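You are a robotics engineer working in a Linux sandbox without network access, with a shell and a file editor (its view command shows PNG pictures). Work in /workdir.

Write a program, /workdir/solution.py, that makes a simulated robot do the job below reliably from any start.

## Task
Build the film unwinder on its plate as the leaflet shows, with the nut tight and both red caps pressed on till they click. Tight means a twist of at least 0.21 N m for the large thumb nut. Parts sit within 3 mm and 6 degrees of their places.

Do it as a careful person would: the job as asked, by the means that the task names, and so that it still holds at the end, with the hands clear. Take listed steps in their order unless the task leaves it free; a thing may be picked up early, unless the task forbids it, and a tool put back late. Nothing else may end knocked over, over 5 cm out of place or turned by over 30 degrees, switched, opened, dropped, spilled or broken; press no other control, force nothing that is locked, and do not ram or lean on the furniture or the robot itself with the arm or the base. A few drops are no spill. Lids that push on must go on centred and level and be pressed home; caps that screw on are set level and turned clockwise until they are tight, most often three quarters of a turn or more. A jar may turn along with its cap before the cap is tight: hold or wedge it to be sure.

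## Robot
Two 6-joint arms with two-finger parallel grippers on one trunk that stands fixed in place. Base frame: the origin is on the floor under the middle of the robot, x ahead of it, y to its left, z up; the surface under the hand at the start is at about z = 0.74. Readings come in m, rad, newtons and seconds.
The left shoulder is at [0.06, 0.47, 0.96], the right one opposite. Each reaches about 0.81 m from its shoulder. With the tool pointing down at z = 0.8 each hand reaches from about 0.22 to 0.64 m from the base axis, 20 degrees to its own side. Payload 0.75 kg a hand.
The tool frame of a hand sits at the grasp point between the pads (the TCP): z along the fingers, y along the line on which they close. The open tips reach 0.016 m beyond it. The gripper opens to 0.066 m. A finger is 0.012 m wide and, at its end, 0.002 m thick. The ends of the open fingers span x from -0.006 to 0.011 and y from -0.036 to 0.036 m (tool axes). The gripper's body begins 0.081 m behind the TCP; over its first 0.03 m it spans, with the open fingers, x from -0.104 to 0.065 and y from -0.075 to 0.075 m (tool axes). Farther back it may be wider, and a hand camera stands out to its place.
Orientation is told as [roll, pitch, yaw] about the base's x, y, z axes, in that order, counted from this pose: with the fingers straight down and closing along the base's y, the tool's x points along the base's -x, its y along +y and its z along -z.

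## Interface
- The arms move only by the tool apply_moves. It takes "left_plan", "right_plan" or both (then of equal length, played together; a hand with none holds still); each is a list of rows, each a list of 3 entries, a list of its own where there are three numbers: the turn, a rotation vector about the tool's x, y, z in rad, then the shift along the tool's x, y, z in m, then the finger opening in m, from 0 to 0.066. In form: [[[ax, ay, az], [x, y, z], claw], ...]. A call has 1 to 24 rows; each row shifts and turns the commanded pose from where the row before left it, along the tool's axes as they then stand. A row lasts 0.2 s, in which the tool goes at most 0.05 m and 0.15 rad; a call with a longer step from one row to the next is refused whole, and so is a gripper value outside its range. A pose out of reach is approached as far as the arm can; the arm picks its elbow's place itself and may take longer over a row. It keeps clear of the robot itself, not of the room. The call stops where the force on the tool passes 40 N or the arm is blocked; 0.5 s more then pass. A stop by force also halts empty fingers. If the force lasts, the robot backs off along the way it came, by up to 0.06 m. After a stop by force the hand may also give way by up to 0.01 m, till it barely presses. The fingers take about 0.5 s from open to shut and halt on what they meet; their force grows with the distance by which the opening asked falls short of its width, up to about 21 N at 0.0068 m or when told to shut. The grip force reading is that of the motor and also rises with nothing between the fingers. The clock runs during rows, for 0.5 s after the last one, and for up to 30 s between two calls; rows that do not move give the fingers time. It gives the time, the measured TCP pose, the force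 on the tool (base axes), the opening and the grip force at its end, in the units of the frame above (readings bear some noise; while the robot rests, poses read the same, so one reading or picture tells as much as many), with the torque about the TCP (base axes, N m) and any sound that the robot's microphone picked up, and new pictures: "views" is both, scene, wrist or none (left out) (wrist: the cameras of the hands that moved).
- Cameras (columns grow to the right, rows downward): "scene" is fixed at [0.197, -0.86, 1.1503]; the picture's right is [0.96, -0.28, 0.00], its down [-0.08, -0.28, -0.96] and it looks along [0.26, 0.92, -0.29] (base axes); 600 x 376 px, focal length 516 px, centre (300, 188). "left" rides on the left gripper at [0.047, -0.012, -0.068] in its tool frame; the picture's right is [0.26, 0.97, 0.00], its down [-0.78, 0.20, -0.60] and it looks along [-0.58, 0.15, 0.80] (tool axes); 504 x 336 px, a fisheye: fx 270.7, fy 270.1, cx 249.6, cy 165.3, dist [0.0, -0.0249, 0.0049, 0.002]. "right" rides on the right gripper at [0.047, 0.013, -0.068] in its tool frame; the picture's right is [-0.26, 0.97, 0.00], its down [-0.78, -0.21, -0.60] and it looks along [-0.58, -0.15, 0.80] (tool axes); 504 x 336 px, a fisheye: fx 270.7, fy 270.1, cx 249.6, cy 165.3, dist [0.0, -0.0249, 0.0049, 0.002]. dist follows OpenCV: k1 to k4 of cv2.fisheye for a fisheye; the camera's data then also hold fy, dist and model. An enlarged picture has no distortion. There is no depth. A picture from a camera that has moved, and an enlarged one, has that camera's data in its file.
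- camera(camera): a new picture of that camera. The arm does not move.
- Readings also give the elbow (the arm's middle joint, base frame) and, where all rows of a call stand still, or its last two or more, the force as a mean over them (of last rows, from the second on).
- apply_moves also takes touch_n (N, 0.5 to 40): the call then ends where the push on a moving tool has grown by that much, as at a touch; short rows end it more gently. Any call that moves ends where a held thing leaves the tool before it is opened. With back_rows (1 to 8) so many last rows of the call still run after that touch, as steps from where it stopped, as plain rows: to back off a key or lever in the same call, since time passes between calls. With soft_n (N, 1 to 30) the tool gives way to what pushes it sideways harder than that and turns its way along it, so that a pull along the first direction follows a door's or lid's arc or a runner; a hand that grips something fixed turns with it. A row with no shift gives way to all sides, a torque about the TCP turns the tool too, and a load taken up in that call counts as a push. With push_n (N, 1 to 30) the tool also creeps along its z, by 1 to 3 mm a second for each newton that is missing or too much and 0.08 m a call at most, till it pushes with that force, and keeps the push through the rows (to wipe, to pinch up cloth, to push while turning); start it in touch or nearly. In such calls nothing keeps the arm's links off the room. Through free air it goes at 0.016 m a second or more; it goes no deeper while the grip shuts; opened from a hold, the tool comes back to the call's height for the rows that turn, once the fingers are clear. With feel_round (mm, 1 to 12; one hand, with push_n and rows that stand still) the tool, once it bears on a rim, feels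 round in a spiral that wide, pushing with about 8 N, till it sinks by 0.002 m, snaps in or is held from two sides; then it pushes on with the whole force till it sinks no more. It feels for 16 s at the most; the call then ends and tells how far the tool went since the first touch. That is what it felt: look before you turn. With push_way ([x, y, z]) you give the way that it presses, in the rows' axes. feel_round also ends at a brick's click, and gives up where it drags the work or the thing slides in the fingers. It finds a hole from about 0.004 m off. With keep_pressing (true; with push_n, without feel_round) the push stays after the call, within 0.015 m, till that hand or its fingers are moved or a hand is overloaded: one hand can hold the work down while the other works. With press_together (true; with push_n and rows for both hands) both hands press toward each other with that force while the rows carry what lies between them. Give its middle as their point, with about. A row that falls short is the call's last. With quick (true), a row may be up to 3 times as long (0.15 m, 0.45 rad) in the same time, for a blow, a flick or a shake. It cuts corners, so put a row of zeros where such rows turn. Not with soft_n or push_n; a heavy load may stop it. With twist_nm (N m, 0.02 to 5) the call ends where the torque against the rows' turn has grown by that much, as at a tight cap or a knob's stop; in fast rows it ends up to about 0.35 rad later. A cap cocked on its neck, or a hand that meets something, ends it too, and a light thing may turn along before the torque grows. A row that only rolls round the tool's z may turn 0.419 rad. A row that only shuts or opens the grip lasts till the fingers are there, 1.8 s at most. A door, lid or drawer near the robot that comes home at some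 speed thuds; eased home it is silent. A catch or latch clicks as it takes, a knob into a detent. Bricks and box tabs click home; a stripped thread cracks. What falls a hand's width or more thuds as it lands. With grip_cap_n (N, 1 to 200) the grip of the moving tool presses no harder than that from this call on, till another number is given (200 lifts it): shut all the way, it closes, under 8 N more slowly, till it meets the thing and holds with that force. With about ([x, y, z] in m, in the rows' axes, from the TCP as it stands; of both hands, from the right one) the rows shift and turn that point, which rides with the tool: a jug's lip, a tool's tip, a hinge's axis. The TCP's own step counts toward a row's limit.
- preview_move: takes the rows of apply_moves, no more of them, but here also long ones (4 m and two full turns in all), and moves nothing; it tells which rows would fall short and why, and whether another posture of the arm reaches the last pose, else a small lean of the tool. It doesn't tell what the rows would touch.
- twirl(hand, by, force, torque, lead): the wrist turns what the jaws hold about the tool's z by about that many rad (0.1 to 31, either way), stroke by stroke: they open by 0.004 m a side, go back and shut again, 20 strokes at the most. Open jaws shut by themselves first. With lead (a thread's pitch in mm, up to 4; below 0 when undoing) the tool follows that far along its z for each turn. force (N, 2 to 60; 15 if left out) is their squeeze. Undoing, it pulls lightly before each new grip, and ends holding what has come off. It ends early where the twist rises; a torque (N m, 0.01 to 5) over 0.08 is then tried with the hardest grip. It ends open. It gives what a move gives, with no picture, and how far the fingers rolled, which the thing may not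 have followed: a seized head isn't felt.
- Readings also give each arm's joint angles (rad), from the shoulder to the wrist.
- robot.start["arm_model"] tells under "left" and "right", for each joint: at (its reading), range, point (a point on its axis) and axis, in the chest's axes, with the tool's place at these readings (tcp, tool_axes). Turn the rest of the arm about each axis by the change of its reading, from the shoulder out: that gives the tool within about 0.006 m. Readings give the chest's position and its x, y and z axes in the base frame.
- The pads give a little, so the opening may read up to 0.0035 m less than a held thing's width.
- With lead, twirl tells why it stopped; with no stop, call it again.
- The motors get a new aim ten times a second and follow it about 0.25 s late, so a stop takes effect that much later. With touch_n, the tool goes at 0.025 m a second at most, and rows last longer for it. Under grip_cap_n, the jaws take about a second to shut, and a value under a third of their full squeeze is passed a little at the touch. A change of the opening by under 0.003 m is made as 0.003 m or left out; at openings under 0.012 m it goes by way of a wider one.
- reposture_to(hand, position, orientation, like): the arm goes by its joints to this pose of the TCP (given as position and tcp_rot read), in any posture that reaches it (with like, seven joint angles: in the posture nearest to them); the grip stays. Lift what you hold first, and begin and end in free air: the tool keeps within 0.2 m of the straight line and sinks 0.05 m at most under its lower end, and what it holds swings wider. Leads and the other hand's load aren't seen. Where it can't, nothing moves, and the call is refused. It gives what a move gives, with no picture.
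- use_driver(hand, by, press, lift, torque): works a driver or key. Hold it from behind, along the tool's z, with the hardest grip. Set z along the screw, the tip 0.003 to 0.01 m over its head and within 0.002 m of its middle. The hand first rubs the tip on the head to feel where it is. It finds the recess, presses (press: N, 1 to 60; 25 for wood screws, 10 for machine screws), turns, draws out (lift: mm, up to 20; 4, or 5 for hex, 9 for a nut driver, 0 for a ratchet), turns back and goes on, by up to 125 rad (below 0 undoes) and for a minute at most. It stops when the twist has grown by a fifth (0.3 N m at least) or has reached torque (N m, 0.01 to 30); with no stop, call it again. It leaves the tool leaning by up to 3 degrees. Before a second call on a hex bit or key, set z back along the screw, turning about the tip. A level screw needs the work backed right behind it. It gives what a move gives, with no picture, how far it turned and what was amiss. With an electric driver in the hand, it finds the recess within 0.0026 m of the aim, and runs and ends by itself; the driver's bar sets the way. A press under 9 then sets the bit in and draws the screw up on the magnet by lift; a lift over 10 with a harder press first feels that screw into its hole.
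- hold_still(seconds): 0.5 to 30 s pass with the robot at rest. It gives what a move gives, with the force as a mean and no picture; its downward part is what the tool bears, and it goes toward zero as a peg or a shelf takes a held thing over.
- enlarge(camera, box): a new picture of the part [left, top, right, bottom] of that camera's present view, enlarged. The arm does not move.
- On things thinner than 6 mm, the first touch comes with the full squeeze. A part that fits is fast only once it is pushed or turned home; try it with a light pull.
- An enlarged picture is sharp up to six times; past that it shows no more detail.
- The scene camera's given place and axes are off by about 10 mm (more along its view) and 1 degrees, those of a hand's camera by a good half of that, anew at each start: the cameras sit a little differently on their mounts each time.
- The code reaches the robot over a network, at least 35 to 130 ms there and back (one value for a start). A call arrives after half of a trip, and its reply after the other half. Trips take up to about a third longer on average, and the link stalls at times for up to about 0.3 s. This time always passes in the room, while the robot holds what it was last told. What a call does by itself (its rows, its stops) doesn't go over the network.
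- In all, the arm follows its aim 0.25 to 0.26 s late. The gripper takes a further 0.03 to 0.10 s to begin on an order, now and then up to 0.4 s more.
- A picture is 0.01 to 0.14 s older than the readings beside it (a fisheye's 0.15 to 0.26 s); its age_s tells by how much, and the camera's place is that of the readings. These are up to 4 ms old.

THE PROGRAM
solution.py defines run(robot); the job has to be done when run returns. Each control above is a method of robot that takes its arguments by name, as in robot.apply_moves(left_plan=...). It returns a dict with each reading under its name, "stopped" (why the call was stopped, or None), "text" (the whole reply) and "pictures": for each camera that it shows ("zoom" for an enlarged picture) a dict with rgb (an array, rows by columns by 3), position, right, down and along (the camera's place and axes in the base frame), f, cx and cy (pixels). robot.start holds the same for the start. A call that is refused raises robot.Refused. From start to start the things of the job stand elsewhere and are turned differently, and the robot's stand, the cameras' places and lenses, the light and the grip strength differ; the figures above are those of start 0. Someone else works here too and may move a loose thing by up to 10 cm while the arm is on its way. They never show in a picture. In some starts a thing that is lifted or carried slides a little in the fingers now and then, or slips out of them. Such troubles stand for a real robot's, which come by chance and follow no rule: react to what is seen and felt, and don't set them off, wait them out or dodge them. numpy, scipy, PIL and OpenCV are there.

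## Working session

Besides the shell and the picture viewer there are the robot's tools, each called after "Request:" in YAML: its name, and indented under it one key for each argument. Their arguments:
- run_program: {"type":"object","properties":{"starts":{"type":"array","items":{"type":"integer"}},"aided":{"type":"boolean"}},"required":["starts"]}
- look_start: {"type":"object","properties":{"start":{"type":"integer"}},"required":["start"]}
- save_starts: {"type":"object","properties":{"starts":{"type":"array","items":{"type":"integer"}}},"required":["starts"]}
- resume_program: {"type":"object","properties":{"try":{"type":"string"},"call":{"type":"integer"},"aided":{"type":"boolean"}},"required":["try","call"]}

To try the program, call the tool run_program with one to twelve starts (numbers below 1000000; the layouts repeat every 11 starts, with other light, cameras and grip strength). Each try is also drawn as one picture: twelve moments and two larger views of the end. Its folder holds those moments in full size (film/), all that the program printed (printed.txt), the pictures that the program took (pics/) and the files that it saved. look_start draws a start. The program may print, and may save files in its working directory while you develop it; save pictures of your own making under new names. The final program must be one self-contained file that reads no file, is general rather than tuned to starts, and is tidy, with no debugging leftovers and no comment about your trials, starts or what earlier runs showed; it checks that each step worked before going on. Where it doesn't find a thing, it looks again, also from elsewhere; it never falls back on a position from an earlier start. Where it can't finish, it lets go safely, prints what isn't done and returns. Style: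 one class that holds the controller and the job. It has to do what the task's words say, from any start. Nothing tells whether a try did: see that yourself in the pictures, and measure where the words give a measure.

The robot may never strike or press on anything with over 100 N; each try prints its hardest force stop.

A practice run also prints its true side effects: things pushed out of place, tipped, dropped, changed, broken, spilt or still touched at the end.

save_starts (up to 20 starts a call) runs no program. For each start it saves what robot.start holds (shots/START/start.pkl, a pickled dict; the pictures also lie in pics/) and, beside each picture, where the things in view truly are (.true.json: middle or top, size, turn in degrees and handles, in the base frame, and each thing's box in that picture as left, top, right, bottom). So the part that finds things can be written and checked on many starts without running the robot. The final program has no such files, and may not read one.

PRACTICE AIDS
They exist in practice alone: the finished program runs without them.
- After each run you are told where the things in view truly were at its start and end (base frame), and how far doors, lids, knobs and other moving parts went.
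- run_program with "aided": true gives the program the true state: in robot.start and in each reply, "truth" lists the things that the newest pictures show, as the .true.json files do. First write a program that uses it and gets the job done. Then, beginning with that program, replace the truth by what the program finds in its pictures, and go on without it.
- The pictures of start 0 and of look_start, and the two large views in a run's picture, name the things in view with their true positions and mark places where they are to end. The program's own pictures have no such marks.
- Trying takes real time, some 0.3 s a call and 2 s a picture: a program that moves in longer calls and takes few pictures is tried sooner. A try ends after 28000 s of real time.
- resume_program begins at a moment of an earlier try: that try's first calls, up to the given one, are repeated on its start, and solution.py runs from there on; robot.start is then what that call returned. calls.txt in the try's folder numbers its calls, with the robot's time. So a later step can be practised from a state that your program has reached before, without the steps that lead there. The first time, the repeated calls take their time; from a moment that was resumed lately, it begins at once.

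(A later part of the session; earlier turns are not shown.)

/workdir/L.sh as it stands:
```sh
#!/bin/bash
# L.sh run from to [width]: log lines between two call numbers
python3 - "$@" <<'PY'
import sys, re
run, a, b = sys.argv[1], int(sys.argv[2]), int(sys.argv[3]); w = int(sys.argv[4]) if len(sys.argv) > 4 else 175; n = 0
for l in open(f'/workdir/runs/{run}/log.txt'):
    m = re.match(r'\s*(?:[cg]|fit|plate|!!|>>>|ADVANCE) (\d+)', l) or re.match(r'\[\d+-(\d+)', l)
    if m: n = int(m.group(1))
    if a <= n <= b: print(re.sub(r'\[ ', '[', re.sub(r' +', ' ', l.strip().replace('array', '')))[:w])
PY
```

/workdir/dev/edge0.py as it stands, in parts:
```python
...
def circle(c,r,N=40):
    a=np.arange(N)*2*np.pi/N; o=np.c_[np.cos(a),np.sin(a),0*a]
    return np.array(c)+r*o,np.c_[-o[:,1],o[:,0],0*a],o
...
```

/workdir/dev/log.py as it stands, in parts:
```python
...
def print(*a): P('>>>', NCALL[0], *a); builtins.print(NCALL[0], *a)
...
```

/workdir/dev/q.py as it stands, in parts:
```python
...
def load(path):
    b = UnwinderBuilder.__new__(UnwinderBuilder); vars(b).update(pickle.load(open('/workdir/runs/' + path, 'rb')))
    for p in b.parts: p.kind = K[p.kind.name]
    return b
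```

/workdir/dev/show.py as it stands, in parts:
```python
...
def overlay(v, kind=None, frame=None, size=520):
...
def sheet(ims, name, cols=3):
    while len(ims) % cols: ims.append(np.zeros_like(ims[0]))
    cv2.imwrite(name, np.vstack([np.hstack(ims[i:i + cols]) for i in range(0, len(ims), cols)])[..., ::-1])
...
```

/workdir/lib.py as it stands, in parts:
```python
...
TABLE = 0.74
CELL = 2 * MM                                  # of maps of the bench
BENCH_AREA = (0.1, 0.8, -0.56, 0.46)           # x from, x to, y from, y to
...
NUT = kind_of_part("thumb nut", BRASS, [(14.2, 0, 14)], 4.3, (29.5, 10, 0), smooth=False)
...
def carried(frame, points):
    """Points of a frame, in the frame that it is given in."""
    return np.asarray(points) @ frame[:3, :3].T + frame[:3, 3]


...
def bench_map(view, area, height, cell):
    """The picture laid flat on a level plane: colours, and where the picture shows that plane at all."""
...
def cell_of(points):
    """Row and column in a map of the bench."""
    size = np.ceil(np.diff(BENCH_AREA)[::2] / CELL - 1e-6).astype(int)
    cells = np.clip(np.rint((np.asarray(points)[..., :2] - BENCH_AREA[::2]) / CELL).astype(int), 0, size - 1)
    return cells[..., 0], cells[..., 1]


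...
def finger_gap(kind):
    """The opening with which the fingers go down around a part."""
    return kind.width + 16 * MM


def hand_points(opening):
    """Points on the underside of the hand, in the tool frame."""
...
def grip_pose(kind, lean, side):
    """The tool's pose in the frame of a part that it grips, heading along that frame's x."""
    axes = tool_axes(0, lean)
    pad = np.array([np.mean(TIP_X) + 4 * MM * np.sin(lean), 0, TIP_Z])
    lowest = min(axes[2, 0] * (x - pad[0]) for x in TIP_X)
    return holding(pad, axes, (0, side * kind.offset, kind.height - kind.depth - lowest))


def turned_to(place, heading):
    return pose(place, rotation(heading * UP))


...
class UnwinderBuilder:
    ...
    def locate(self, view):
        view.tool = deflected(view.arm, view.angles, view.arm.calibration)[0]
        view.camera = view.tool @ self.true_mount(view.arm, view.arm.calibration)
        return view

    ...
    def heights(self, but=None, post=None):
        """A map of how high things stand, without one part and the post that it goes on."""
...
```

```bash
cd /workdir && ./L.sh 024_start31 280 318 200; cat dev/show.py
```

```text
fit 281 clamp disc share 0.75 n 75 moved [0.8 0.4 -0.5 0.7 -0.6 0. ] tilt [-0.6 -0.7]
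fit 281 clamp disc share 0.75 n 75 moved [0.8 0.4 -0.5 0.7 -0.7 0. ] tilt [-0.7 -0.7]
fit 281 clamp disc share 0.75 n 75 moved [0.8 0.4 -0.5 0.7 -0.6 0. ] tilt [-0.6 -0.7]
fit 281 clamp disc share 0.75 n 75 moved [0.8 0.4 -0.5 0.7 -0.7 0. ] tilt [-0.7 -0.7]
fit 281 clamp disc share 0.75 n 75 moved [0.8 0.4 -7.5 0.7 -0.6 0. ] tilt [-0.6 -0.7]
fit 281 clamp disc share 0.23 n 28 moved [0.5 0.2 -2.1 7.5 -28.7 0.1] tilt [-28.7 -7.5]
fit 281 clamp disc share 0.12 n 15 moved [-0.9 -0.6 -1.1 -28.8 -25.8 0.5] tilt [-25.8 28.8]
fit 281 clamp disc share 0.12 n 14 moved [0.4 -0.1 -2. -50.7 22.4 0.2] tilt [22.4 50.7]
fit 281 clamp disc share 0.08 n 9 moved [0.6 0.6 3.1 -28.1 27.9 -0.1] tilt [27.9 28.1]
fit 281 clamp disc share 0.07 n 8 moved [-0.5 -0.5 -0.7 -27.3 54. 0.3] tilt [54. 27.3]
[279-281 t=279] inspect True ('clamp disc', ([0.8, 35.4, 40.5]))
ADVANCE 281 clamp disc
ADVANCE 281 thumb nut
[281-281 t=279] plan ('thumb nut', {'hand': 'left', 'lean': 0.68, 'side': 0, 'cost': 2.32, 'taking': -1.8, 'leaving': -0.3, 'stop': None})
g 282 r to [534. -25.1 930. ] miss [0.3 0.3 3.1 6.6 -2.6 -2.5] lead [-1.2 -44.1 -1.4 -0.8 0.9 3.8] q3 0.75 F [0.5 -0.4 -4.3] edges [-39. 4.4]
g 283 r to [270. -350. 1000.] miss [-1.4 -0.9 -6. -19.4 27.2 1.9] lead [1.2 -17.8 9.6 -8.3 10.1 4.9] q3 2.14 F [6.6 4.9 1.7] edges [-39. 4.4]
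g 284 l to [531.5 164.3 870. ] miss [1.4 1.9 -1.4 -6.9 0.8 -3.1] lead [-2.3 10.7 -12.1 -0.9 3.8 -4. ] q3 1.17 F [-12.9 3.4 0.3] edges [-34.3 6.7]
g 285 l to [531.5 164.3 800.7] miss [-1.2 1.5 -3.7 0.5 4.9 4.6] lead [-4.4 8.7 12.4 3.4 -7.8 -8.6] q3 1.19 F [3.4 -2.2 2.4] edges [-34.3 7.4]
c 286 ask [-1. 1.2 -7.8] got [-1.1 0.6 -7.8] at [-8. 209.9 32.4] F [3.2 -1.5 2.6] lead [-4.5 7.2 13.3 -0.7 -8.7 -1.7] w 44.9
[285-286 t=289] settle True [-0.1 0.9 -3.9 3.9 2.5 6.2]
fit 288 thumb nut share 1.00 n 72 moved [-3.5 0.5 4.7 6.2 -12.8 0. ] tilt [-12.8 -6.2]
[286-288 t=290] measure
c 289 ask [-2.8 1. -4.2] got [-2.7 0.5 -3.1] at [-11. 210.6 28.8] F [13.2 -3.6 -3.9] lead [0.7 -32.1 13.2 -5.4 -10.8 3.3] w 44.9
c 290 ask [-0.6 0.6 -1.7] got [-0.5 0.8 -2.5] at [-11.5 211.4 26.3] F [13.7 -5.1 -3.8] lead [1.1 -32.8 11.4 -10.8 -8.1 11. ] w 44.9
[288-290 t=292] settle True [-0.2 -0.1 -1.1 1.5 0.8 3.4]
c 291 ask [-0.1 -0. -6. ] got [-0.9 0.1 -4.7] at [-12.4 211.5 21.6] F [0.9 -0.3 3.1] lead [0.4 8.4 8.9 -3.7 -10. 1.7] w 44.9
c 292 ask [0.4 -0.1 -6. ] got [1.6 -0.9 -4.2] at [-10.8 210.7 17.4] F [-5.2 2.6 4.5] lead [0.5 10.1 3. -6.7 -9.4 4.8] w 44.9
c 293 ask [-0.5 0.4 -6. ] got [1. -0.6 -0.3] at [-9.8 210.1 17.1] F [-9.7 5.1 9.2] lead [0.7 20.7 1.1 -10.7 -9.1 13.4] w 44.9
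[290-294 t=295] lower False [-2. 1.2 -15.9 7.6 14.3 3.8]
>>> 294 Mishap: the fingers met something at the thumb nut
g 295 l to [529.8 163.7 890. ] miss [3. -1.3 3.4 -5.3 -13.4 -5.9] lead [0.8 -32. -13.4 -13.7 4.7 7.5] q3 1.19 F [-1.9 0.1 -4.9] edges [-33.5 8.5]
[294-295 t=296] recover
ADVANCE 295 thumb nut
[295-295 t=296] plan ('thumb nut', {'hand': 'left', 'lean': 0.68, 'side': 0, 'cost': 2.2, 'taking': -1.8, 'leaving': -0.3, 'stop': None})
g 296 l to [527.9 164.9 870. ] miss [1.1 0.3 -2.1 3.9 0.6 5.3] lead [0.8 12.9 -0.2 -9. -4.6 7.2] q3 1.20 F [3.3 -1. 3. ] edges [-33.5 10.1]
g 297 l to [527.9 164.9 805.3] miss [0. -0.3 -0.5 -4.1 -6.6 2.7] lead [0.9 6.9 9.5 -2. -16. -2.3] q3 1.21 F [1.8 0.2 2.5] edges [-33.5 9. ]
c 298 ask [0.1 -0.3 -5.2] got [1.4 -1. -4.4] at [-10.4 210.7 37.2] F [3.5 -0.6 3. ] lead [0.9 7.2 10.5 -5.9 -11.5 -0.5] w 44.9
c 299 ask [-1.1 0.5 -1.7] got [-0.1 -0. -0.6] at [-10.5 210.7 36.6] F [2.8 -0.1 2.6] lead [0.8 7.1 14.1 -6.6 -11.9 -2.4] w 44.9
[297-299 t=300] settle True [-1.2 0.7 -3.5 2. 2.3 -2.2]
fit 301 thumb nut share 1.00 n 72 moved [0.2 0.2 -0.2 6.2 -12.3 0. ] tilt [-12.3 -6.2]
[299-301 t=301] measure
c 302 ask [-0.8 0.6 -7.8] got [-1.3 1. -8.6] at [-11.8 211.7 27.5] F [4.1 -0.2 3.7] lead [0.6 6.3 11.4 -5.3 -9.8 2.9] w 44.9
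[301-302 t=302] settle True [0.3 -0.2 -2.6 -2.2 2.5 2.7]
c 303 ask [0.2 -0.1 -6. ] got [-0.6 0.2 -7.1] at [-12.4 211.9 20.4] F [-0.6 0.7 2.5] lead [0.3 5.4 9.5 -4. -9.4 4.5] w 44.9
c 304 ask [0.5 -0.3 -6. ] got [-0.4 -0.3 -3.1] at [-12.9 211.6 17.3] F [-17.6 8.3 8.1] lead [0.6 11. 0. -3.9 -16.8 -0.9] w 44.9
!! 305 apply_moves {'stopped in row 1 (left hand)': 'the force on the tool passed its limit at 40 N (the readings are from after the stop); the commanded pose is now the measured one'} stopped in row 
>>> 305 Mishap: the left arm stopped: stopped in row 1 (left hand): the force on the tool passed its limit at 40 N (the readings are from after the stop); the commanded pose is now the measured one
g 306 l to [526.6 165.3 890. ] miss [0.8 -0.8 -1.6 -3.4 4.1 -5.6] lead [-0.7 -22.9 -16.2 1.3 10.7 -0.4] q3 1.19 F [-2.8 0.7 -5. ] edges [-33.5 6.8]
[305-307 t=306] recover
ADVANCE 307 thumb nut
[307-307 t=306] plan ('thumb nut', {'hand': 'left', 'lean': 0.68, 'side': 0, 'cost': 2.2, 'taking': -1.8, 'leaving': -0.3, 'stop': None})
g 308 l to [528.1 165. 870. ] miss [1.7 -1.9 8.4 -12. -7.5 -1.2] lead [-0.5 -1.2 -4.9 13.1 2.6 -3.7] q3 1.20 F [3.5 -0.8 3.7] edges [-33.5 4. ]
g 309 l to [528.1 165. 805.1] miss [1.7 0.4 5.3 0. -15.4 5.3] lead [-0.5 -11.8 5.3 8.4 -8.8 -4.8] q3 1.21 F [-0.3 0.6 2.5] edges [-33.5 -1.5]
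[309-309 t=308] settle True [1.9 0.4 -2.8 0. -15.4 5.3]
fit 311 thumb nut share 1.00 n 72 moved [0. -0.1 0.3 5.5 -12.3 0. ] tilt [-12.3 -5.5]
[309-311 t=309] measure
c 312 ask [1. 0.4 -7.1] got [1.4 0.5 -4.9] at [-11.4 211.4 30.7] F [3.1 -0.9 2.7] lead [-0.3 -8.5 6.9 9.4 -9.2 -9. ] w 44.9
c 313 ask [-0.1 -0. -3.2] got [0.2 0.5 -3.1] at [-11.2 211.9 27.6] F [3.8 -1.3 2.1] lead [-0.1 -5.6 2.4 10.4 -4.1 -3.4] w 44.9
[311-313 t=311] settle True [-0.3 -0.5 -2.4 -1.5 5.5 3.2]
c 314 ask [-0.2 -0.3 -6. ] got [-1.6 -0. -7.4] at [-12.8 211.9 20.2] F [-7.6 3.2 3.8] lead [0.1 -9.6 -3.5 11.4 -11. -9.5] w 44.9
c 315 ask [0.8 -0.3 -6. ] got [2.3 -1.2 -2.5] at [-10.6 210.7 17.6] F [-12.5 5.4 8.3] lead [0.6 -3.1 -6. 5.1 -7.2 -1.6] w 44.9
[313-316 t=313] lower False [-1. 0.8 -16.4 5.8 6.2 0.6]
>>> 316 Mishap: the fingers met something at the thumb nut
g 317 l to [529.1 164.2 890. ] miss [4.3 -1.7 11.5 -15.7 -34.7 -5.1] lead [-0.4 -50. -10.2 1.6 1.9 -2.4] q3 1.18 F [-1.4 0.6 -4.1] edges [-39.3 -5.9]
[316-317 t=315] recover
ADVANCE 317 thumb nut
[317-317 t=315] plan ('thumb nut', {'hand': 'left', 'lean': 0.68, 'side': 0, 'cost': 2.2, 'taking': -1.8, 'leaving': -0.3, 'stop': None})
g 318 l to [528.1 164.9 870. ] miss [0. -1.5 -0.9 -6. 6.1 2.7] lead [-0. -0.6 -1.7 13.5 -1.6 -5.9] q3 1.20 F [3.2 -1.2 2.2] edges [-39.3 -4.1]
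"""python3 dev/show.py RUN out.png call call ... : overlays of part fits"""
import sys, pickle; sys.path.insert(0, '/workdir')
from lib import *
K = {k.name: k for k in (WASHER, HUB, ROLL, DISC, NUT, WHITE_ROLLER, BLACK_ROLLER, CAP)}
def overlay(v, kind=None, frame=None, size=520):
    im = np.uint8(np.clip(v.image, 0, 255)).copy(); s = size / max(im.shape[:2])
    im = cv2.resize(im, None, fx=s, fy=s, interpolation=cv2.INTER_AREA)
    if kind is None and hasattr(v, 'fit'): kind, frame = K[v.fit[0]], v.fit[2]
    if kind is not None:
        eye = carried(inverse(frame), v.camera[:3, 3])
        for pts, *_ in part_edges(kind, eye, False):
            w = carried(frame, pts); w = w[~behind_fingers(v, w)]
            for p in project(v, w) * s: cv2.circle(im, (int(p[0]), int(p[1])), 1, (0, 255, 0), -1)
    cv2.putText(im, str(getattr(v, 'call', '')), (5, 18), 0, .6, (255, 255, 0), 2)
    out = np.zeros((size, size, 3), np.uint8); out[:im.shape[0], :im.shape[1]] = im
    return out
def sheet(ims, name, cols=3):
    while len(ims) % cols: ims.append(np.zeros_like(ims[0]))
    cv2.imwrite(name, np.vstack([np.hstack(ims[i:i + cols]) for i in range(0, len(ims), cols)])[..., ::-1])
if __name__ == '__main__':
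    V = pickle.load(open(f'/workdir/runs/{sys.argv[1]}/views.pkl', 'rb')); calls = [int(c) for c in sys.argv[3:]]
    ims = [overlay(v, size=520 if len(calls) <= 6 else 400) for v in V if v.call in calls]
    sheet(ims, sys.argv[2], min(len(ims), 3 if len(calls) <= 6 else 4))
```

```bash
cd /workdir && cat > dev/multi.py <<'E'
"""python3 dev/multi.py out.png RUN:call RUN:call ... : overlays from several runs"""
import sys; sys.path.insert(0, '/workdir/dev')
from show import *
ims = []; cache = {}
for a in sys.argv[2:]:
    run, call = a.split(':')
    if run not in cache: cache[run] = pickle.load(open(f'/workdir/runs/{run}/views.pkl', 'rb'))
    ims += [overlay(v, size=520 if len(sys.argv) <= 8 else 400) for v in cache[run] if v.call == int(call)]
sheet(ims, sys.argv[1], min(len(ims), 3 if len(ims) <= 6 else 4))
E
grep -n "thumb nut share" runs/024_start34/log.txt | cut -c1-110 | awk '{print $3}' | uniq | tr '\n' ' '; grep take_stock runs/024_start29/log.txt | cut -c1-500; python3 dev/multi.py v/a.png 024_start30:252 024_start31:288 024_start34:277 024_start34:296; ./L.sh 024_start34 255 278 150 | grep -v "fit 277"
```

```text
258 277 282 296 302 320 326 344 350 368 374 392 398 416 422 440 [52-52 t=64] take_stock  [('brake washer', [564, 226, 740]), ('roll hub', [328, -108, 740]), ('film roll', [348, 222, 740]), ('clamp disc', [370, 30, 740]), ('thumb nut', [634, 106, 740]), ('white roller', [568, -124, 740]), ('black roller', [690, 342, 740]), ('red cap', [410, -64, 740]), ('red cap', [484, -116, 740])]
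g 255 l to [412.9 61.4 801.2] miss [1.2 0.8 -3. 3.9 1.5 6.5] lead [2.3 11.2 4.8 -0.6 -8.6 2.3] q3 1.50 F [2.1 -1. 3.3] edges [-34.4 6.1]
c 256 ask [1. 0.7 -7.2] got [1.1 0.7 -8.2] at [-116.6 13.6 31.8] F [0.2 -2.2 4.1] lead [-3.7 10. 2.5 3. -2.8 0.9] w 45.6
[255-256 t=254] settle True [0.1 0.2 -2.8 0.6 5.8 2.1]
fit 258 thumb nut share 0.79 n 57 moved [0.2 -3. 1.6 -0.4 0.6 0. ] tilt [0.6 0.4]
fit 258 thumb nut share 0.12 n 9 moved [1. -2.6 -3.2 0.8 2.6 0. ] tilt [2.6 -0.8]
fit 258 thumb nut share 0.79 n 57 moved [0.2 1. 1.6 -0.7 0.5 0. ] tilt [0.5 0.7]
fit 258 thumb nut share 0.79 n 57 moved [0.2 1. 1.6 -0.7 0.4 0. ] tilt [0.4 0.7]
[256-258 t=256] measure
c 259 ask [0. -2.7 -5.8] got [-0.3 -1.2 -6.6] at [-116.5 12.9 24.6] F [-7.7 7.7 2.7] lead [2.1 10.1 -10.4 10.7 -0.6 -4.9] w 45.6
[258-261 t=258] settle True [-0.9 0.6 -2.8 7.5 3.9 -7.1]
c 262 ask [-0.6 0.4 -6. ] got [0.1 0.8 -5.2] at [-115.2 10.9 20.2] F [-6.6 8.3 1.5] lead [2.9 9.5 -6. 4.4 -5.4 -5.5] w 45.6
c 263 ask [-0.6 -0.1 -6. ] got [-0.8 -0.7 -4.9] at [-116. 10.2 15.3] F [-3.5 3.9 3. ] lead [2.9 10.4 -3.5 4.5 -9.3 -3.6] w 45.6
c 264 ask [-0.1 0.3 -6. ] got [0.3 -0.4 -5.7] at [-115.7 9.8 9.6] F [-3.3 3.7 3.2] lead [2.7 10.5 -3.4 -0.3 -5.3 0.9] w 45.6
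c 265 ask [-0.3 0.6 -5.5] got [-1.2 2. -7.5] at [-116.9 11.7 2.1] F [-6.4 8.2 2.3] lead [2.9 7. -2.5 0.5 -11.3 4.8] w 45.6
c 266 ask [0.4 -0.6 -1.8] got [1.3 -1.7 -0. ] at [-115.6 10.1 2.1] F [2.3 -1.7 3. ] lead [2.9 9.9 5. 0.3 -6.7 4. ] w 45.6
c 267 ask [-0.3 0.4 -1.8] got [-0.8 0.5 -1.8] at [-116.5 10.6 0.3] F [0.9 -1.4 3.7] lead [2.3 10.9 2.8 0.4 -5.4 3.3] w 45.6
c 268 ask [0.1 0.1 -1.5] got [0.8 0.8 -1.1] at [-115.6 11.5 -0.8] F [1.3 -1.7 3.4] lead [3. 11.2 4.4 5.8 -9.2 -1.5] w 45.6
c 269 ask [-0.3 -0.4 -1.5] got [-0.9 -0.1 -2.4] at [-116.6 11.3 -3.2] F [0.5 0.4 3.1] lead [1.7 10.7 1.7 13.6 -6.5 -10.1] w 45.6
[261-269 t=264] lower True [0.3 -0.6 1.8 -2.7 2.3 -1.2]
[269-269 t=264] settle True [0.3 -0.6 1.8 -2.7 2.3 -1.2]
[269-270 t=266] grip width 29.1 force 27.3
g 271 l to [412.5 58.9 851. ] miss [-0.4 -0.5 0.8 2. -0. 2.3] lead [3.5 -34.6 -7.9 2.4 0.9 3.4] q3 1.46 F [0. 0.5 -5. ] edges [-34.5 8.8]
g 272 l to [530.2 77.7 851. ] miss [2.1 -1.2 2.8 3.3 -11.8 -0.2] lead [1.6 11.7 -19.1 -9.4 5.2 8.1] q3 0.95 F [-11.4 9.6 -0.7] edges [-34.5 9.8]
c 273 ask [1.9 -0.9 0. ] got [3.6 -1.6 -0. ] at [1.3 34.6 80.1] F [-12.6 11.4 -1.3] lead [5.3 4.7 -6.6 -3.7 -3.9 4.7] w 29.1
[272-273 t=270] settle True [-1.3 0.4 -2.1 -1.4 2.2 -0.5]
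plate 275 left share 0.81 n 142 moved [-0.3 0.3 0.2 0.5 0.9 0.5]
[275-277 t=272] gauge False
>>> 277 Mishap: the thumb nut sits badly in the fingers
g 278 l to [348.7 -37.8 851. ] miss [-0.1 -2.3 2.4 -7.9 2.6 -1.5] lead [3.9 8.4 -11.4 8.3 1.2 -5.1] q3 1.20 F [-4.7 8.6 -1. ] edges [-34.5 8. ]
```

View /workdir/v/a.png

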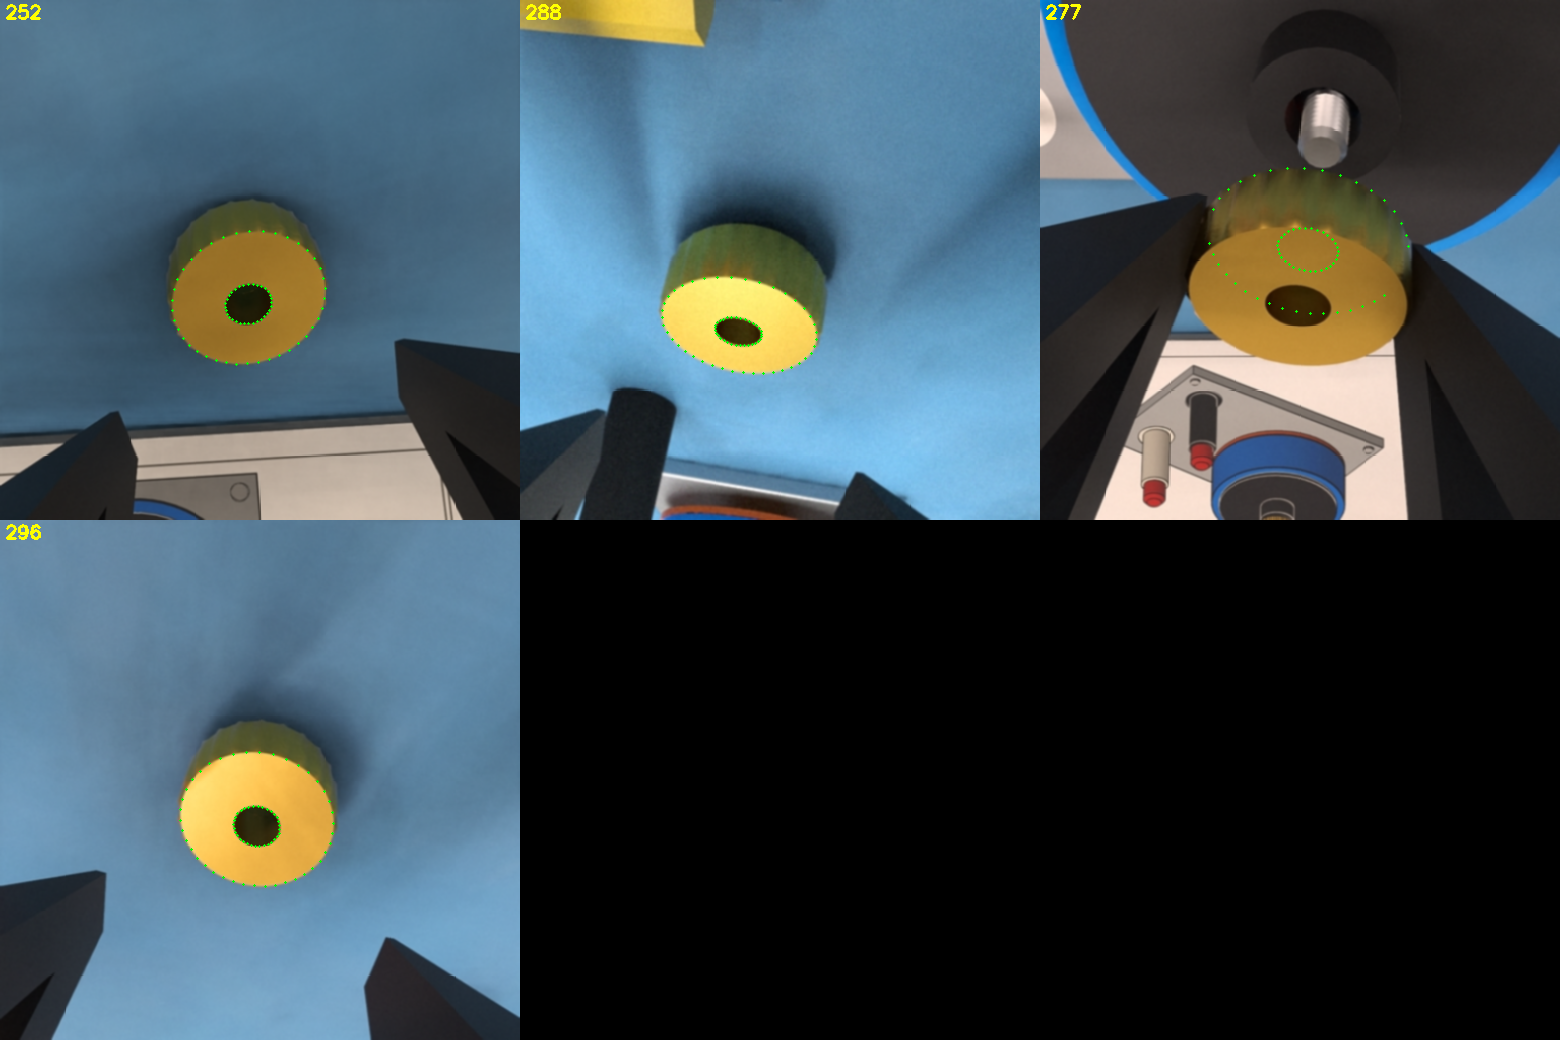

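```bash
cd /workdir && ls runs/024_start31/ runs/024_start31/film | head -60 | tr '\n' ' '; python3 - <<'E'
import sys; sys.path.insert(0,'/workdir/dev')
from show import *
V=pickle.load(open('/workdir/runs/024_start31/views.pkl','rb'))
ims=[overlay(v,size=780) for v in V[:4]]
sheet([i[:440] for i in ims],'v/a.png',2)
E
```

```text
runs/024_start31/: at122.pkl at178.pkl at234.pkl at281.pkl at295.pkl at307.pkl at317.pkl at330.pkl at342.pkl at354.pkl at365.pkl at48.pkl at56.pkl at69.pkl calls.txt film film.png log.txt pics printed.txt solution.py views.pkl  runs/024_start31/film: 00_0s.png 01_24s.png 02_39s.png 03_67s.png 04_90s.png 05_114s.png 06_135s.png 07_168s.png 08_210s.png 09_260s.png 10_306s.png 11_370s.png 
```

View /workdir/runs/024_start31/film.png

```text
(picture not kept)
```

```bash
cd /workdir && cat dev/q.py; cat > dev/hmap.py <<'E'
import sys; sys.path.insert(0,'/workdir/dev')
from q import *
def hmap(b, extra=None, s=2):
    H = b.heights()
    im = cv2.applyColorMap(np.uint8(np.clip((H - TABLE) / 0.15, 0, 1) * 255), cv2.COLORMAP_JET)
    im = cv2.resize(im, None, fx=s, fy=s, interpolation=cv2.INTER_NEAREST)
    if extra is not None:
        for p in extra:
            r, c = cell_of(p); cv2.circle(im, (int(c) * s, int(r) * s), 2, (255, 255, 255), -1)
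    return im[::-1, ::-1].copy()
E
python3 - <<'E'
import sys; sys.path.insert(0,'/workdir/dev')
from hmap import *
b=load('024_start31/at281.pkl'); nut=b.parts[4]
tool=turned_to(np.r_[nut.frame[:2,3],TABLE+.018],-1.8)@grip_pose(NUT,.675,0)
pts=carried(tool,hand_points(finger_gap(NUT)))
im=hmap(b,pts)
V=pickle.load(open('/workdir/runs/024_start31/views.pkl','rb'))
ms=[]
for v in V[:4]:
    v.image=np.float32(v.image); v.covers=[]; v.arm=b.arms[v.arm.hand]; b.locate(v)
    c,seen=bench_map(v,BENCH_AREA,TABLE,CELL); ms.append(np.uint8(c*seen[...,None])[::-1,::-1,::-1])
cv2.imwrite('v/a.png',np.vstack([im,np.vstack([np.hstack(ms[:2]),np.hstack(ms[2:])])]))
print(np.round(pts[pts[:,2].argsort()][::8]*1e3))
E
```

```text
import sys, pickle; sys.path.insert(0, '/workdir')
from lib import *
np.set_printoptions(linewidth=200, suppress=True, precision=3)
K = {k.name: k for k in (WASHER, HUB, ROLL, DISC, NUT, WHITE_ROLLER, BLACK_ROLLER, CAP)}
def load(path):
    b = UnwinderBuilder.__new__(UnwinderBuilder); vars(b).update(pickle.load(open('/workdir/runs/' + path, 'rb')))
    for p in b.parts: p.kind = K[p.kind.name]
    return b
[[506. 165. 762.]
 [504. 174. 769.]
 [513. 184. 778.]
 [585. 248. 791.]
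 [565. 153. 793.]
 [518. 250. 802.]
 [542. 238. 807.]
 [490. 178. 813.]
 [577. 273. 820.]
 [572. 227. 826.]
 [608. 218. 826.]
 [519. 222. 840.]
 [604. 202. 840.]
 [564. 248. 850.]
 [625. 234. 850.]
 [503. 208. 853.]
 [558. 180. 863.]
 [597. 169. 867.]
 [540. 174. 897.]
 [537. 160. 909.]
 [557. 141. 920.]
 [524. 210. 936.]]
```

View /workdir/v/a.png

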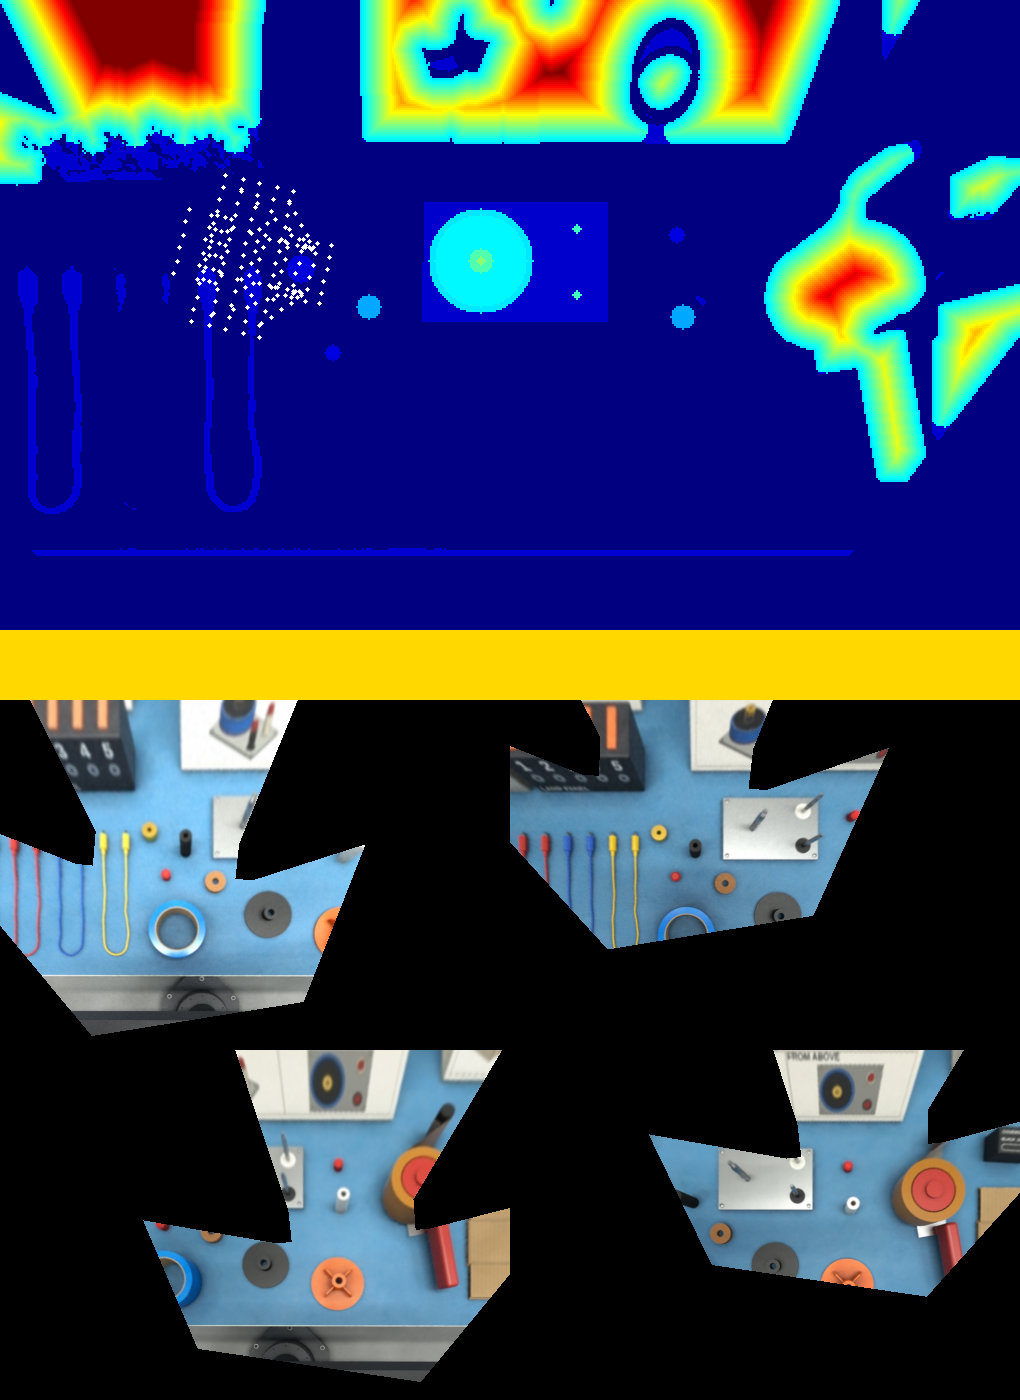

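```bash
cd /workdir && ./L.sh 024_start32 181 184 170; echo; ./L.sh 024_start33 272 275 170; echo; ./L.sh 024_start37 434 442 190; echo; ./L.sh 024_start28 190 195 120 | head -12; python3 - <<'E'
import json,glob
seen={}
for f in glob.glob('/workdir/shots/*/pics/*.true.json')[:200]:
    d=json.load(open(f)); d=d if isinstance(d,list) else d.get('things',d)
    for t in d:
        if t.get('name') not in seen: seen[t.get('name')]=t
for k,t in seen.items():
    if any(w in k for w in('box','panel','tape','lamp','test')): print({a:b for a,b in t.items() if a!='box'})
print(list(seen))
E
```

```text
c 181 ask [0.3 0.1 -1.5] got [-0.2 -0.6 -2.2] at [-184. 145.2 11.5] F [-1.6 -2.3 3.3] lead [0.6 4.5 4.2 9.7 -9.2 -4.1] w 29.7
[174-181 t=184] lower True [0.7 0.8 1.6 3.6 -1.4 2.7]
[181-181 t=184] settle True [0.7 0.8 1.6 3.6 -1.4 2.7]
[181-182 t=185] grip width 13.2 force 25.8
!! 183 apply_moves {'stopped in row 4 (right hand)': 'the held thing left the tool; the commanded pose is now the measured one'} stopped in row 4 (right hand): the held t
>>> 183 Mishap: the right arm stopped: stopped in row 4 (right hand): the held thing left the tool; the commanded pose is now the measured one
[183-184 t=188] let_go

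c 272 ask [-0. -0. -1.5] got [-0.1 -0.1 -1.6] at [-112.3 10.6 -4.2] F [-0.6 -0.1 3.4] lead [0.9 11.7 -0.8 8.8 -0.7 -1.6] w 45.7
[265-272 t=269] lower True [0.1 0.1 0.7 0. 3.1 0.8]
[272-272 t=269] settle True [0.1 0.1 0.7 0. 3.1 0.8]
[272-273 t=270] grip width 28.8 force 26.9
!! 274 apply_moves {'stopped in row 4 (right hand)': 'the held thing left the tool; the commanded pose is now the measured one'} stopped in row 4 (right hand): the held t
>>> 274 Mishap: the right arm stopped: stopped in row 4 (right hand): the held thing left the tool; the commanded pose is now the measured one
[274-275 t=273] let_go

g 434 r to [479.8 -117.6 824.1] miss [0.9 -0.9 -1.3 4.1 -5.4 -18.7] lead [1.7 -73.7 25.8 -5.5 -27.9 23.7] q3 1.08 F [5.8 5.4 -5.2] edges [-74.8 -26.2]
[433-434 t=553] swing ('h 1.80', ([-1. , 35.8, 56.6]), ([5.8, 5.4, -5.2]), 'tw 0.23 Mz 0.26 w 29.1')
g 435 r to [479.9 -117.6 824.1] miss [1. -2. -1.5 4.3 -10.3 -3.3] lead [-1.1 -78.1 35. -8.2 -35.7 7.9] q3 1.09 F [7.7 7.5 -4.7] edges [-74.8 -26.2]
[434-435 t=554] swing ('h 1.65', ([-1.2, 36.9, 56.9]), ([7.7, 7.5, -4.7]), 'tw -0.01 Mz 0.04 w 29.0')
g 436 r to [480. -117.6 824.1] miss [0.7 -3.6 -1.7 -7.9 -6.3 -17.6] lead [-3. -75.3 29.5 -19.7 -23.3 26.8] q3 1.10 F [9.8 10.5 -6.8] edges [-75. -26.2]
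[435-436 t=555] swing ('h 1.50', ([-0.8, 38.8, 57. ]), ([9.8, 10.5, -6.8]), 'tw 0.19 Mz 0.23 w 28.5')
g 437 r to [480.2 -117.6 824.1] miss [0.1 -5.1 -1.9 -4.6 1.3 -29.2] lead [-8.8 -77.6 35.2 -14.2 -22.8 32.4] q3 1.11 F [9.1 13. -9.7] edges [-75. -26.2]
[436-437 t=556] swing ('h 1.35', ([0. , 40.2, 57.3]), ([9.1, 13. , -9.7]), 'tw 0.29 Mz 0.31 w 28.6')
g 438 r to [480.3 -117.7 824.1] miss [-1.6 -7. -2.3 -14.6 2.7 -18.8] lead [-8.2 -80.6 41.5 -21.4 -18.3 26.3] q3 1.11 F [8.1 12.4 -12.2] edges [-75. -26.2]
[437-438 t=558] swing ('h 1.20', ([1.7, 42.3, 57.6]), ([8.1, 12.4, -12.2]), 'tw 0.24 Mz 0.27 w 28.8')
g 439 r to [480.5 -117.7 824.1] miss [-3.7 -8.2 -3.1 -23.1 12.6 -21. ] lead [-7.2 -79.1 40.6 -22.4 -5.8 30.4] q3 1.12 F [15.1 17. -16.2] edges [-75. -26.2]
[438-439 t=559] swing ('h 1.05', ([4. , 43.7, 58.4]), ([15.1, 17. , -16.2]), 'tw 0.27 Mz 0.30 w 27.8')
g 440 r to [480.6 -117.8 824.1] miss [-5.4 -8.5 -4. -27.6 23.5 -14.3] lead [-7. -74.7 35. -18.2 13.3 22.6] q3 1.13 F [19.2 20.6 -17.9] edges [-75. -26.2]
[439-440 t=560] swing ('h 0.90', ([5.9, 44. , 59.4]), ([19.2, 20.6, -17.9]), 'tw 0.23 Mz 0.25 w 27.4')
!! 441 apply_moves {'stopped in row 2 (right hand)': 'the force on the tool passed its limit at 40 N (the readings are from after the stop); the commanded pose is now the measured one'} stop
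>>> 441 Mishap: the right arm stopped: stopped in row 2 (right hand): the force on the tool passed its limit at 40 N (the readings are from after the stop); the commanded pose is now the mea
[441-442 t=563] let_go

g 190 r to [545.4 -158.3 868.1] miss [1.5 -0.5 0.5 -2.9 -10. -6.6] lead [-5.7 -1.1 4.6 1.4 -9.4 3.4] q3 0.86 F [-13.8 -9
c 191 ask [1.7 -0.4 -4. ] got [2.5 -0.1 -4.1] at [0.3 35.5 80.9] F [2.7 1.6 3. ] lead [-5.2 0.5 8.5 0.2 -7.7 -1.2] w 13.
[190-191 t=212] settle True [-0.3 -0.5 -2.9 -4.6 -0.3 1.3]
plate 193 right share 0.84 n 141 moved [-0.2 -0.2 0.2 0.4 1.9 -0.9]
fit 195 film roll share 0.55 n 81 moved [0.7 0.2 0.1 6.9 -1.4 -0. ] tilt [-1.1 -8.5]
fit 195 film roll share 0.54 n 81 moved [0.7 0.3 0.1 7. -1.3 -0. ] tilt [-1. -8.6]
fit 195 film roll share 0.55 n 81 moved [0.4 0.1 5.1 6.9 -1.5 -0. ] tilt [-1.2 -8.4]
fit 195 film roll share 0.55 n 81 moved [0.3 0.2 5.1 7.4 -1. 0. ] tilt [-0.7 -9. ]
fit 195 film roll share 0.55 n 81 moved [1. 0.4 -4.8 6.8 -1.7 -0. ] tilt [-1.4 -8.3]
fit 195 film roll share 0.54 n 80 moved [0.9 0.5 -5. 10.4 3.5 -0. ] tilt [3.8 -12. ]
fit 195 film roll share 0.55 n 81 moved [5.5 1.7 0.5 6.9 -1.4 -0. ] tilt [-1.1 -8.5]
fit 195 film roll share 0.55 n 82 moved [5.4 1.7 0.5 6.5 0.6 0. ] tilt [0.9 -8.1]
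{'name': 'clamp disc', 'centre': [0.291, -0.048, 0.747], 'size': [0.092, 0.092, 0.015], 'yaw': 150.0, 'tilt': 0, 'foot_top_z': [0.74, 0.755]}
{'name': 'red tape gun', 'centre': [0.409, -0.371, 0.769], 'size': [0.307, 0.125, 0.058], 'yaw': 10.0, 'tilt': 0, 'foot_top_z': [0.74, 0.798], 'handles': [[0.32, -0.404, 0.769]]}
['brake washer', 'roll hub', 'guard film roll', 'clamp disc', 'black guide roller', 'white guide roller', 'large thumb nut', 'red end cap', 'yellow lead', 'yellow plug', 'red tape gun', 'blue lead', 'blue plug', 'brown carton left top flap', 'unwinder leaflet', 'brown carton left wall', 'red lead']
```

```bash
cd /workdir && ./L.sh 024_start32 300 337 170 | grep -v "^fit" | cut -c1-165; ./L.sh 024_start32 440 453 170 | cut -c1-150| tail -22
```

```text
c 300 ask [0.1 0.2 -1.5] got [0.6 -0.1 -0.2] at [-47.3 -0.6 9.5] F [-5.6 -7.7 12.3] lead [7.7 8.9 -11. -2. -18.7 31.1] w 14.7
[289-301 t=314] lower False [-0. 1.3 -2.3 -2.4 -1.1 -4.7]
[277-301 t=314] work_down False ('film roll', ([-47.3, -0.5, 9.3]))
g 302 r to [511.2 -148.7 861.7] miss [1.3 -2.4 9.3 1.1 -3.6 3.2] lead [0. -50.7 -22.6 1.7 9.6 0.8] q3 0.57 F [1. 0.2 -6.1] edges [-43.2 -6.5]
g 303 r to [558.6 -113.6 867.4] miss [1.7 1.1 6.3 10.9 -15.8 1.8] lead [-4.3 -60.1 3.9 1. -6.1 -0.9] q3 0.55 F [14.9 11.1 -2.9] edges [-49.1 -6.5]
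c 304 ask [2.4 1.6 0. ] got [2.8 1. 0.7] at [-49.9 -2.1 77.9] F [20. 14.7 -1.4] lead [-2.6 -58.7 11.1 0.1 -11.6 -6.7] w 13.5
[303-304 t=317] settle True [0.1 1. 0.1 1.8 -4.5 2. ]
plate 306 right share 0.95 n 19 moved [0. 0.5 0.9 -0.4 -1.1 0.6]
[306-308 t=319] gauge True
c 309 ask [-51.7 -34.2 0. ] got [-48.6 -30.5 4.3] at [-89.8 -28.2 86.7] F [5.8 4. -0.3] lead [-4.4 -20.8 7.5 4.2 8.4 0.9] w 13.2
c 310 ask [-12.9 -9.8 0. ] got [-13.8 -10. 3.4] at [-103.6 -38.3 90. ] F [-8.3 -5.7 0.3] lead [-4.4 -21.7 24. 1.9 -6.4 -6.3] w 13.2
c 311 ask [-1.8 -1.8 -5.6] got [-1.9 -2.8 -5.9] at [-105.5 -41.1 84.1] F [1.5 0.2 0.8] lead [-3.9 -18.6 16.4 0.5 -8.3 -4.7] w 13.2
[308-311 t=322] settle True [-0.3 0.6 -6.1 0.7 1.7 1.4]
c 312 ask [1.1 1.2 -2.5] got [0.6 0.6 -2.9] at [-104.9 -40.5 81.2] F [-1.8 -1.3 -0.4] lead [-3.4 -14.3 -1.8 4.2 1.2 -0.1] w 13.2
c 313 ask [0.7 0.8 -2.5] got [0.6 0.4 -2.2] at [-104.3 -40.1 79. ] F [-17. -11.7 -0.5] lead [-3.4 -12. -5.5 5.4 1.8 -0.5] w 13.2
c 314 ask [0.4 0.6 -2.5] got [0.4 1.9 -2.8] at [-104. -38.1 76.1] F [-11.1 -8.6 0.5] lead [-3.9 -15.5 0.5 0.6 -3.3 -4.9] w 13.2
c 315 ask [0.2 -0.4 -2.5] got [1.7 -0.5 -1.7] at [-102.2 -38.6 74.4] F [4.4 4.3 1.8] lead [-3.5 -18.5 11. 0.3 -6.9 -1.3] w 13.2
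c 316 ask [-0.7 -0.2 -2.5] got [-1.1 -0.9 -2.8] at [-103.3 -39.6 71.7] F [5.6 2.8 2.1] lead [1.8 -13.6 7.8 0.1 -2.1 -5.4] w 13.2
c 317 ask [-0.1 0.3 -2.5] got [-1.6 -0.2 -2.9] at [-104.9 -39.7 68.7] F [-4.2 -3.1 0.3] lead [0.7 -5.8 -10.2 0.3 5.2 -6.3] w 13.2
c 318 ask [0.7 0.4 -2.5] got [1.7 1.8 -2.6] at [-103.2 -37.9 66.1] F [-18.1 -12.9 -1.2] lead [0.3 -18.5 7.3 -1.7 -5.7 -1.6] w 13.2
c 319 ask [-0.2 -0.5 -2.5] got [-3.1 -3.1 -11.1] at [-106.3 -41. 55.1] F [11.4 7.6 -0.5] lead [-0.4 -24.4 -7.5 2.2 5.3 -6.8] w 13.2
c 320 ask [1.6 1.1 -2.5] got [-0.4 0.3 -0.3] at [-106.7 -40.7 54.8] F [-11. -7.6 -0.8] lead [-1.4 -20.7 -10.7 2.4 -4.3 -8.6] w 13.2
c 321 ask [1.8 1. -2.5] got [4. 3.2 0.9] at [-102.7 -37.5 55.7] F [2.9 2.1 1. ] lead [-6.3 -21.4 6.5 5.1 -8.2 -9.5] w 13.2
c 322 ask [-0.5 -0.8 -2.5] got [-0.2 -0.6 -3.8] at [-102.9 -38.1 51.9] F [8.5 6.4 1.1] lead [-6. -18.1 -3.5 4.7 2.4 -7.7] w 13.2
c 323 ask [-0.3 -0.4 -2.4] got [-0.4 0. -2. ] at [-103.3 -38.1 49.9] F [-0.4 -0.2 -0.4] lead [-6.1 -15.3 -7. 2.8 4.8 -4. ] w 13.2
c 324 ask [-0.1 -0.4 -1.5] got [0.3 -1.2 -1.8] at [-103. -39.3 48.1] F [6.3 4.8 -0.3] lead [-4.3 -11.5 -15.2 -1. 10. -4.6] w 13.2
c 325 ask [-0.2 0.2 -1.5] got [-0. -0.1 -0.2] at [-103.1 -39.4 48. ] F [4.8 4.4 0.8] lead [-3.8 -11.4 -11.1 3.3 5. -5.4] w 13.2
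c 326 ask [-0.2 0.2 -1.5] got [0.9 0.5 0.7] at [-102.2 -38.9 48.7] F [-18.5 -13.8 -1.1] lead [1.2 -8.5 -7.6 -0.6 3.9 -10.1] w 13.2
c 327 ask [-0.7 -0. -1.5] got [-0.2 0.3 0. ] at [-102.3 -38.6 48.7] F [-7.1 -4.5 1.6] lead [1.6 -6.3 -5.9 -1.1 3.3 -9.2] w 13.2
c 328 ask [-0.6 -0.2 -1.5] got [-0.5 0. -4.1] at [-102.9 -38.5 44.6] F [-13.9 -9.8 0. ] lead [1.4 -21.6 14.1 -1.4 -6.3 -8.5] w 13.2
[311-328 t=336] lower True [-0.7 -0.4 2.4 0.5 -2.7 -0.9]
c 329 ask [-0. 0. -5.] got [0.6 0.6 -1.8] at [-102.2 -38. 42.8] F [2.3 0.7 2. ] lead [1.8 -16.7 16.4 -2.9 -9.1 -8.7] w 13.2
c 330 ask [-0. -0. -5.] got [-0.4 0.2 -4.3] at [-102.6 -37.8 38.5] F [4.1 1.6 2.6] lead [1.4 -11.3 8.2 -3.3 -4.7 -2.5] w 13.2
c 331 ask [-0. -0. -5.] got [0.4 0.3 -4.9] at [-102.3 -37.5 33.6] F [3.7 2.7 1.9] lead [0.8 -7.5 2.6 -2. 1.3 -2. ] w 13.2
c 332 ask [-0.1 -0.1 -5. ] got [-0.1 -0.3 -7.5] at [-102.3 -37.9 26.1] F [-17.6 -13.3 0.2] lead [1.3 -18.3 6.3 -2.4 -4. -2.6] w 13.2
c 333 ask [-0. -0. -5.] got [-0.7 -0.5 -5.4] at [-103. -38.4 20.7] F [-14.4 -10.9 1. ] lead [-0.4 -18.9 13.3 1.6 -5.9 -7.5] w 13.2
c 334 ask [0. -0. -5.] got [-0.9 -0.1 -2.6] at [-103.9 -38.5 18.1] F [-3.3 -2.1 2.4] lead [-4.8 -21.2 23.5 3.6 -19.7 -5.9] w 13.2
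c 335 ask [0. -0. -5.] got [-0.1 -0.1 -7.6] at [-104. -38.6 10.5] F [6.8 5.1 0.8] lead [-4.5 -22.9 18.2 3.1 -12.1 -6.4] w 13.2
c 336 ask [0.1 0. -1.7] got [-1.6 -1.3 -4.6] at [-105.6 -39.9 5.9] F [9.6 6. 2.4] lead [-4. -22.6 5.2 2.8 -6.3 -4.6] w 13.2
[328-336 t=343] lower True [2.8 1.3 1.1 3.5 -9.2 -3.9]
[311-336 t=343] work_down False ('film roll', ([-105.6, -39.9, 5.9]))
>>> 336 Mishap: the film roll does not go on
g 337 r to [455.1 -186.1 864.4] miss [-2.3 -0.4 2.9 -2.7 6.5 4.4] lead [-1.8 -62.5 9.9 2.9 2.9 -2.1] q3 0.55 F [13.5 8.6 -4.7] edges [-56. -18.8]
c 446 ask [-0.1 -0.1 -1.7] got [0.2 -0.1 0.1] at [0.9 35.6 40.5] F [-11.9 -10.1 7.8] lead [-4.4 -2.1 7.5 1.7 -14.2 -4.8] w 24.3
c 447 ask [-0.1 -0.1 -1.7] got [0.1 0.1 -0.1] at [1. 35.7 40.4] F [-1.8 -0.1 11.3] lead [-4.2 -0.2 9.1 1.2 -16.5 -4.4] w 24.3
[441-448 t=446] lower False [-0.9 -1.1 -3.4 -3.1 1. -2.8]
[427-448 t=446] work_down True ('clamp disc', ([1. , 35.7, 40.4]))
[420-448 t=446] thread_on
[448-449 t=447] let_go
g 450 r to [536. -76.2 839.5] miss [0.7 1. 8.2 7.8 -11.8 0.6] lead [-3. -62.1 2.8 2.7 -4.5 -3.2] q3 0.80 F [0.6 0.1 -5.4] edges [-51.2 -9.1]
fit 452 clamp disc share 0.60 n 58 moved [0.5 0.6 -0.6 -0.1 -0.2 -0. ] tilt [-0.2 0.1]
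fit 452 clamp disc share 0.60 n 58 moved [0.5 0.6 -0.6 -0.2 -0.2 -0. ] tilt [-0.2 0.2]
fit 452 clamp disc share 0.60 n 58 moved [0.5 0.6 -0.6 -0.1 -0.2 -0. ] tilt [-0.2 0.1]
fit 452 clamp disc share 0.60 n 58 moved [0.5 0.6 -0.6 -0.2 -0.2 -0. ] tilt [-0.2 0.2]
fit 452 clamp disc share 0.60 n 58 moved [0.5 0.6 -7.6 -0.2 -0.2 -0. ] tilt [-0.2 0.2]
fit 452 clamp disc share 0.51 n 49 moved [0.6 0.6 -7.5 2.5 -3.5 -0. ] tilt [-3.5 -2.5]
fit 452 clamp disc share 0.20 n 24 moved [0.4 0.5 -10.2 32.5 -55.7 -0.1] tilt [-55.7 -32.5]
fit 452 clamp disc share 0.04 n 5 moved [-0.4 0. 0.7 -19.5 -26.3 -0.1] tilt [-26.3 19.5]
fit 452 clamp disc share 0.09 n 11 moved [-1.5 -0.8 -0.1 4.4 -10.7 -0. ] tilt [-10.7 -4.4]
fit 452 clamp disc share 0.12 n 14 moved [-0.2 0.3 -1.6 -22.8 7.6 -0. ] tilt [7.6 22.8]
[450-452 t=449] inspect False ('clamp disc', None)
>>> 452 Mishap: the clamp disc is not seen on its post
g 453 r to [535.5 -77.2 890. ] miss [1.7 1.1 4.4 3.7 -4.9 1. ] lead [-3.5 -46.6 -21.9 -0.2 9.7 0.1] q3 0.71 F [-1.4 -0.7 -5.1] edges [-49.6 -9.1]
[452-453 t=451] recover
ADVANCE 453 clamp disc
```

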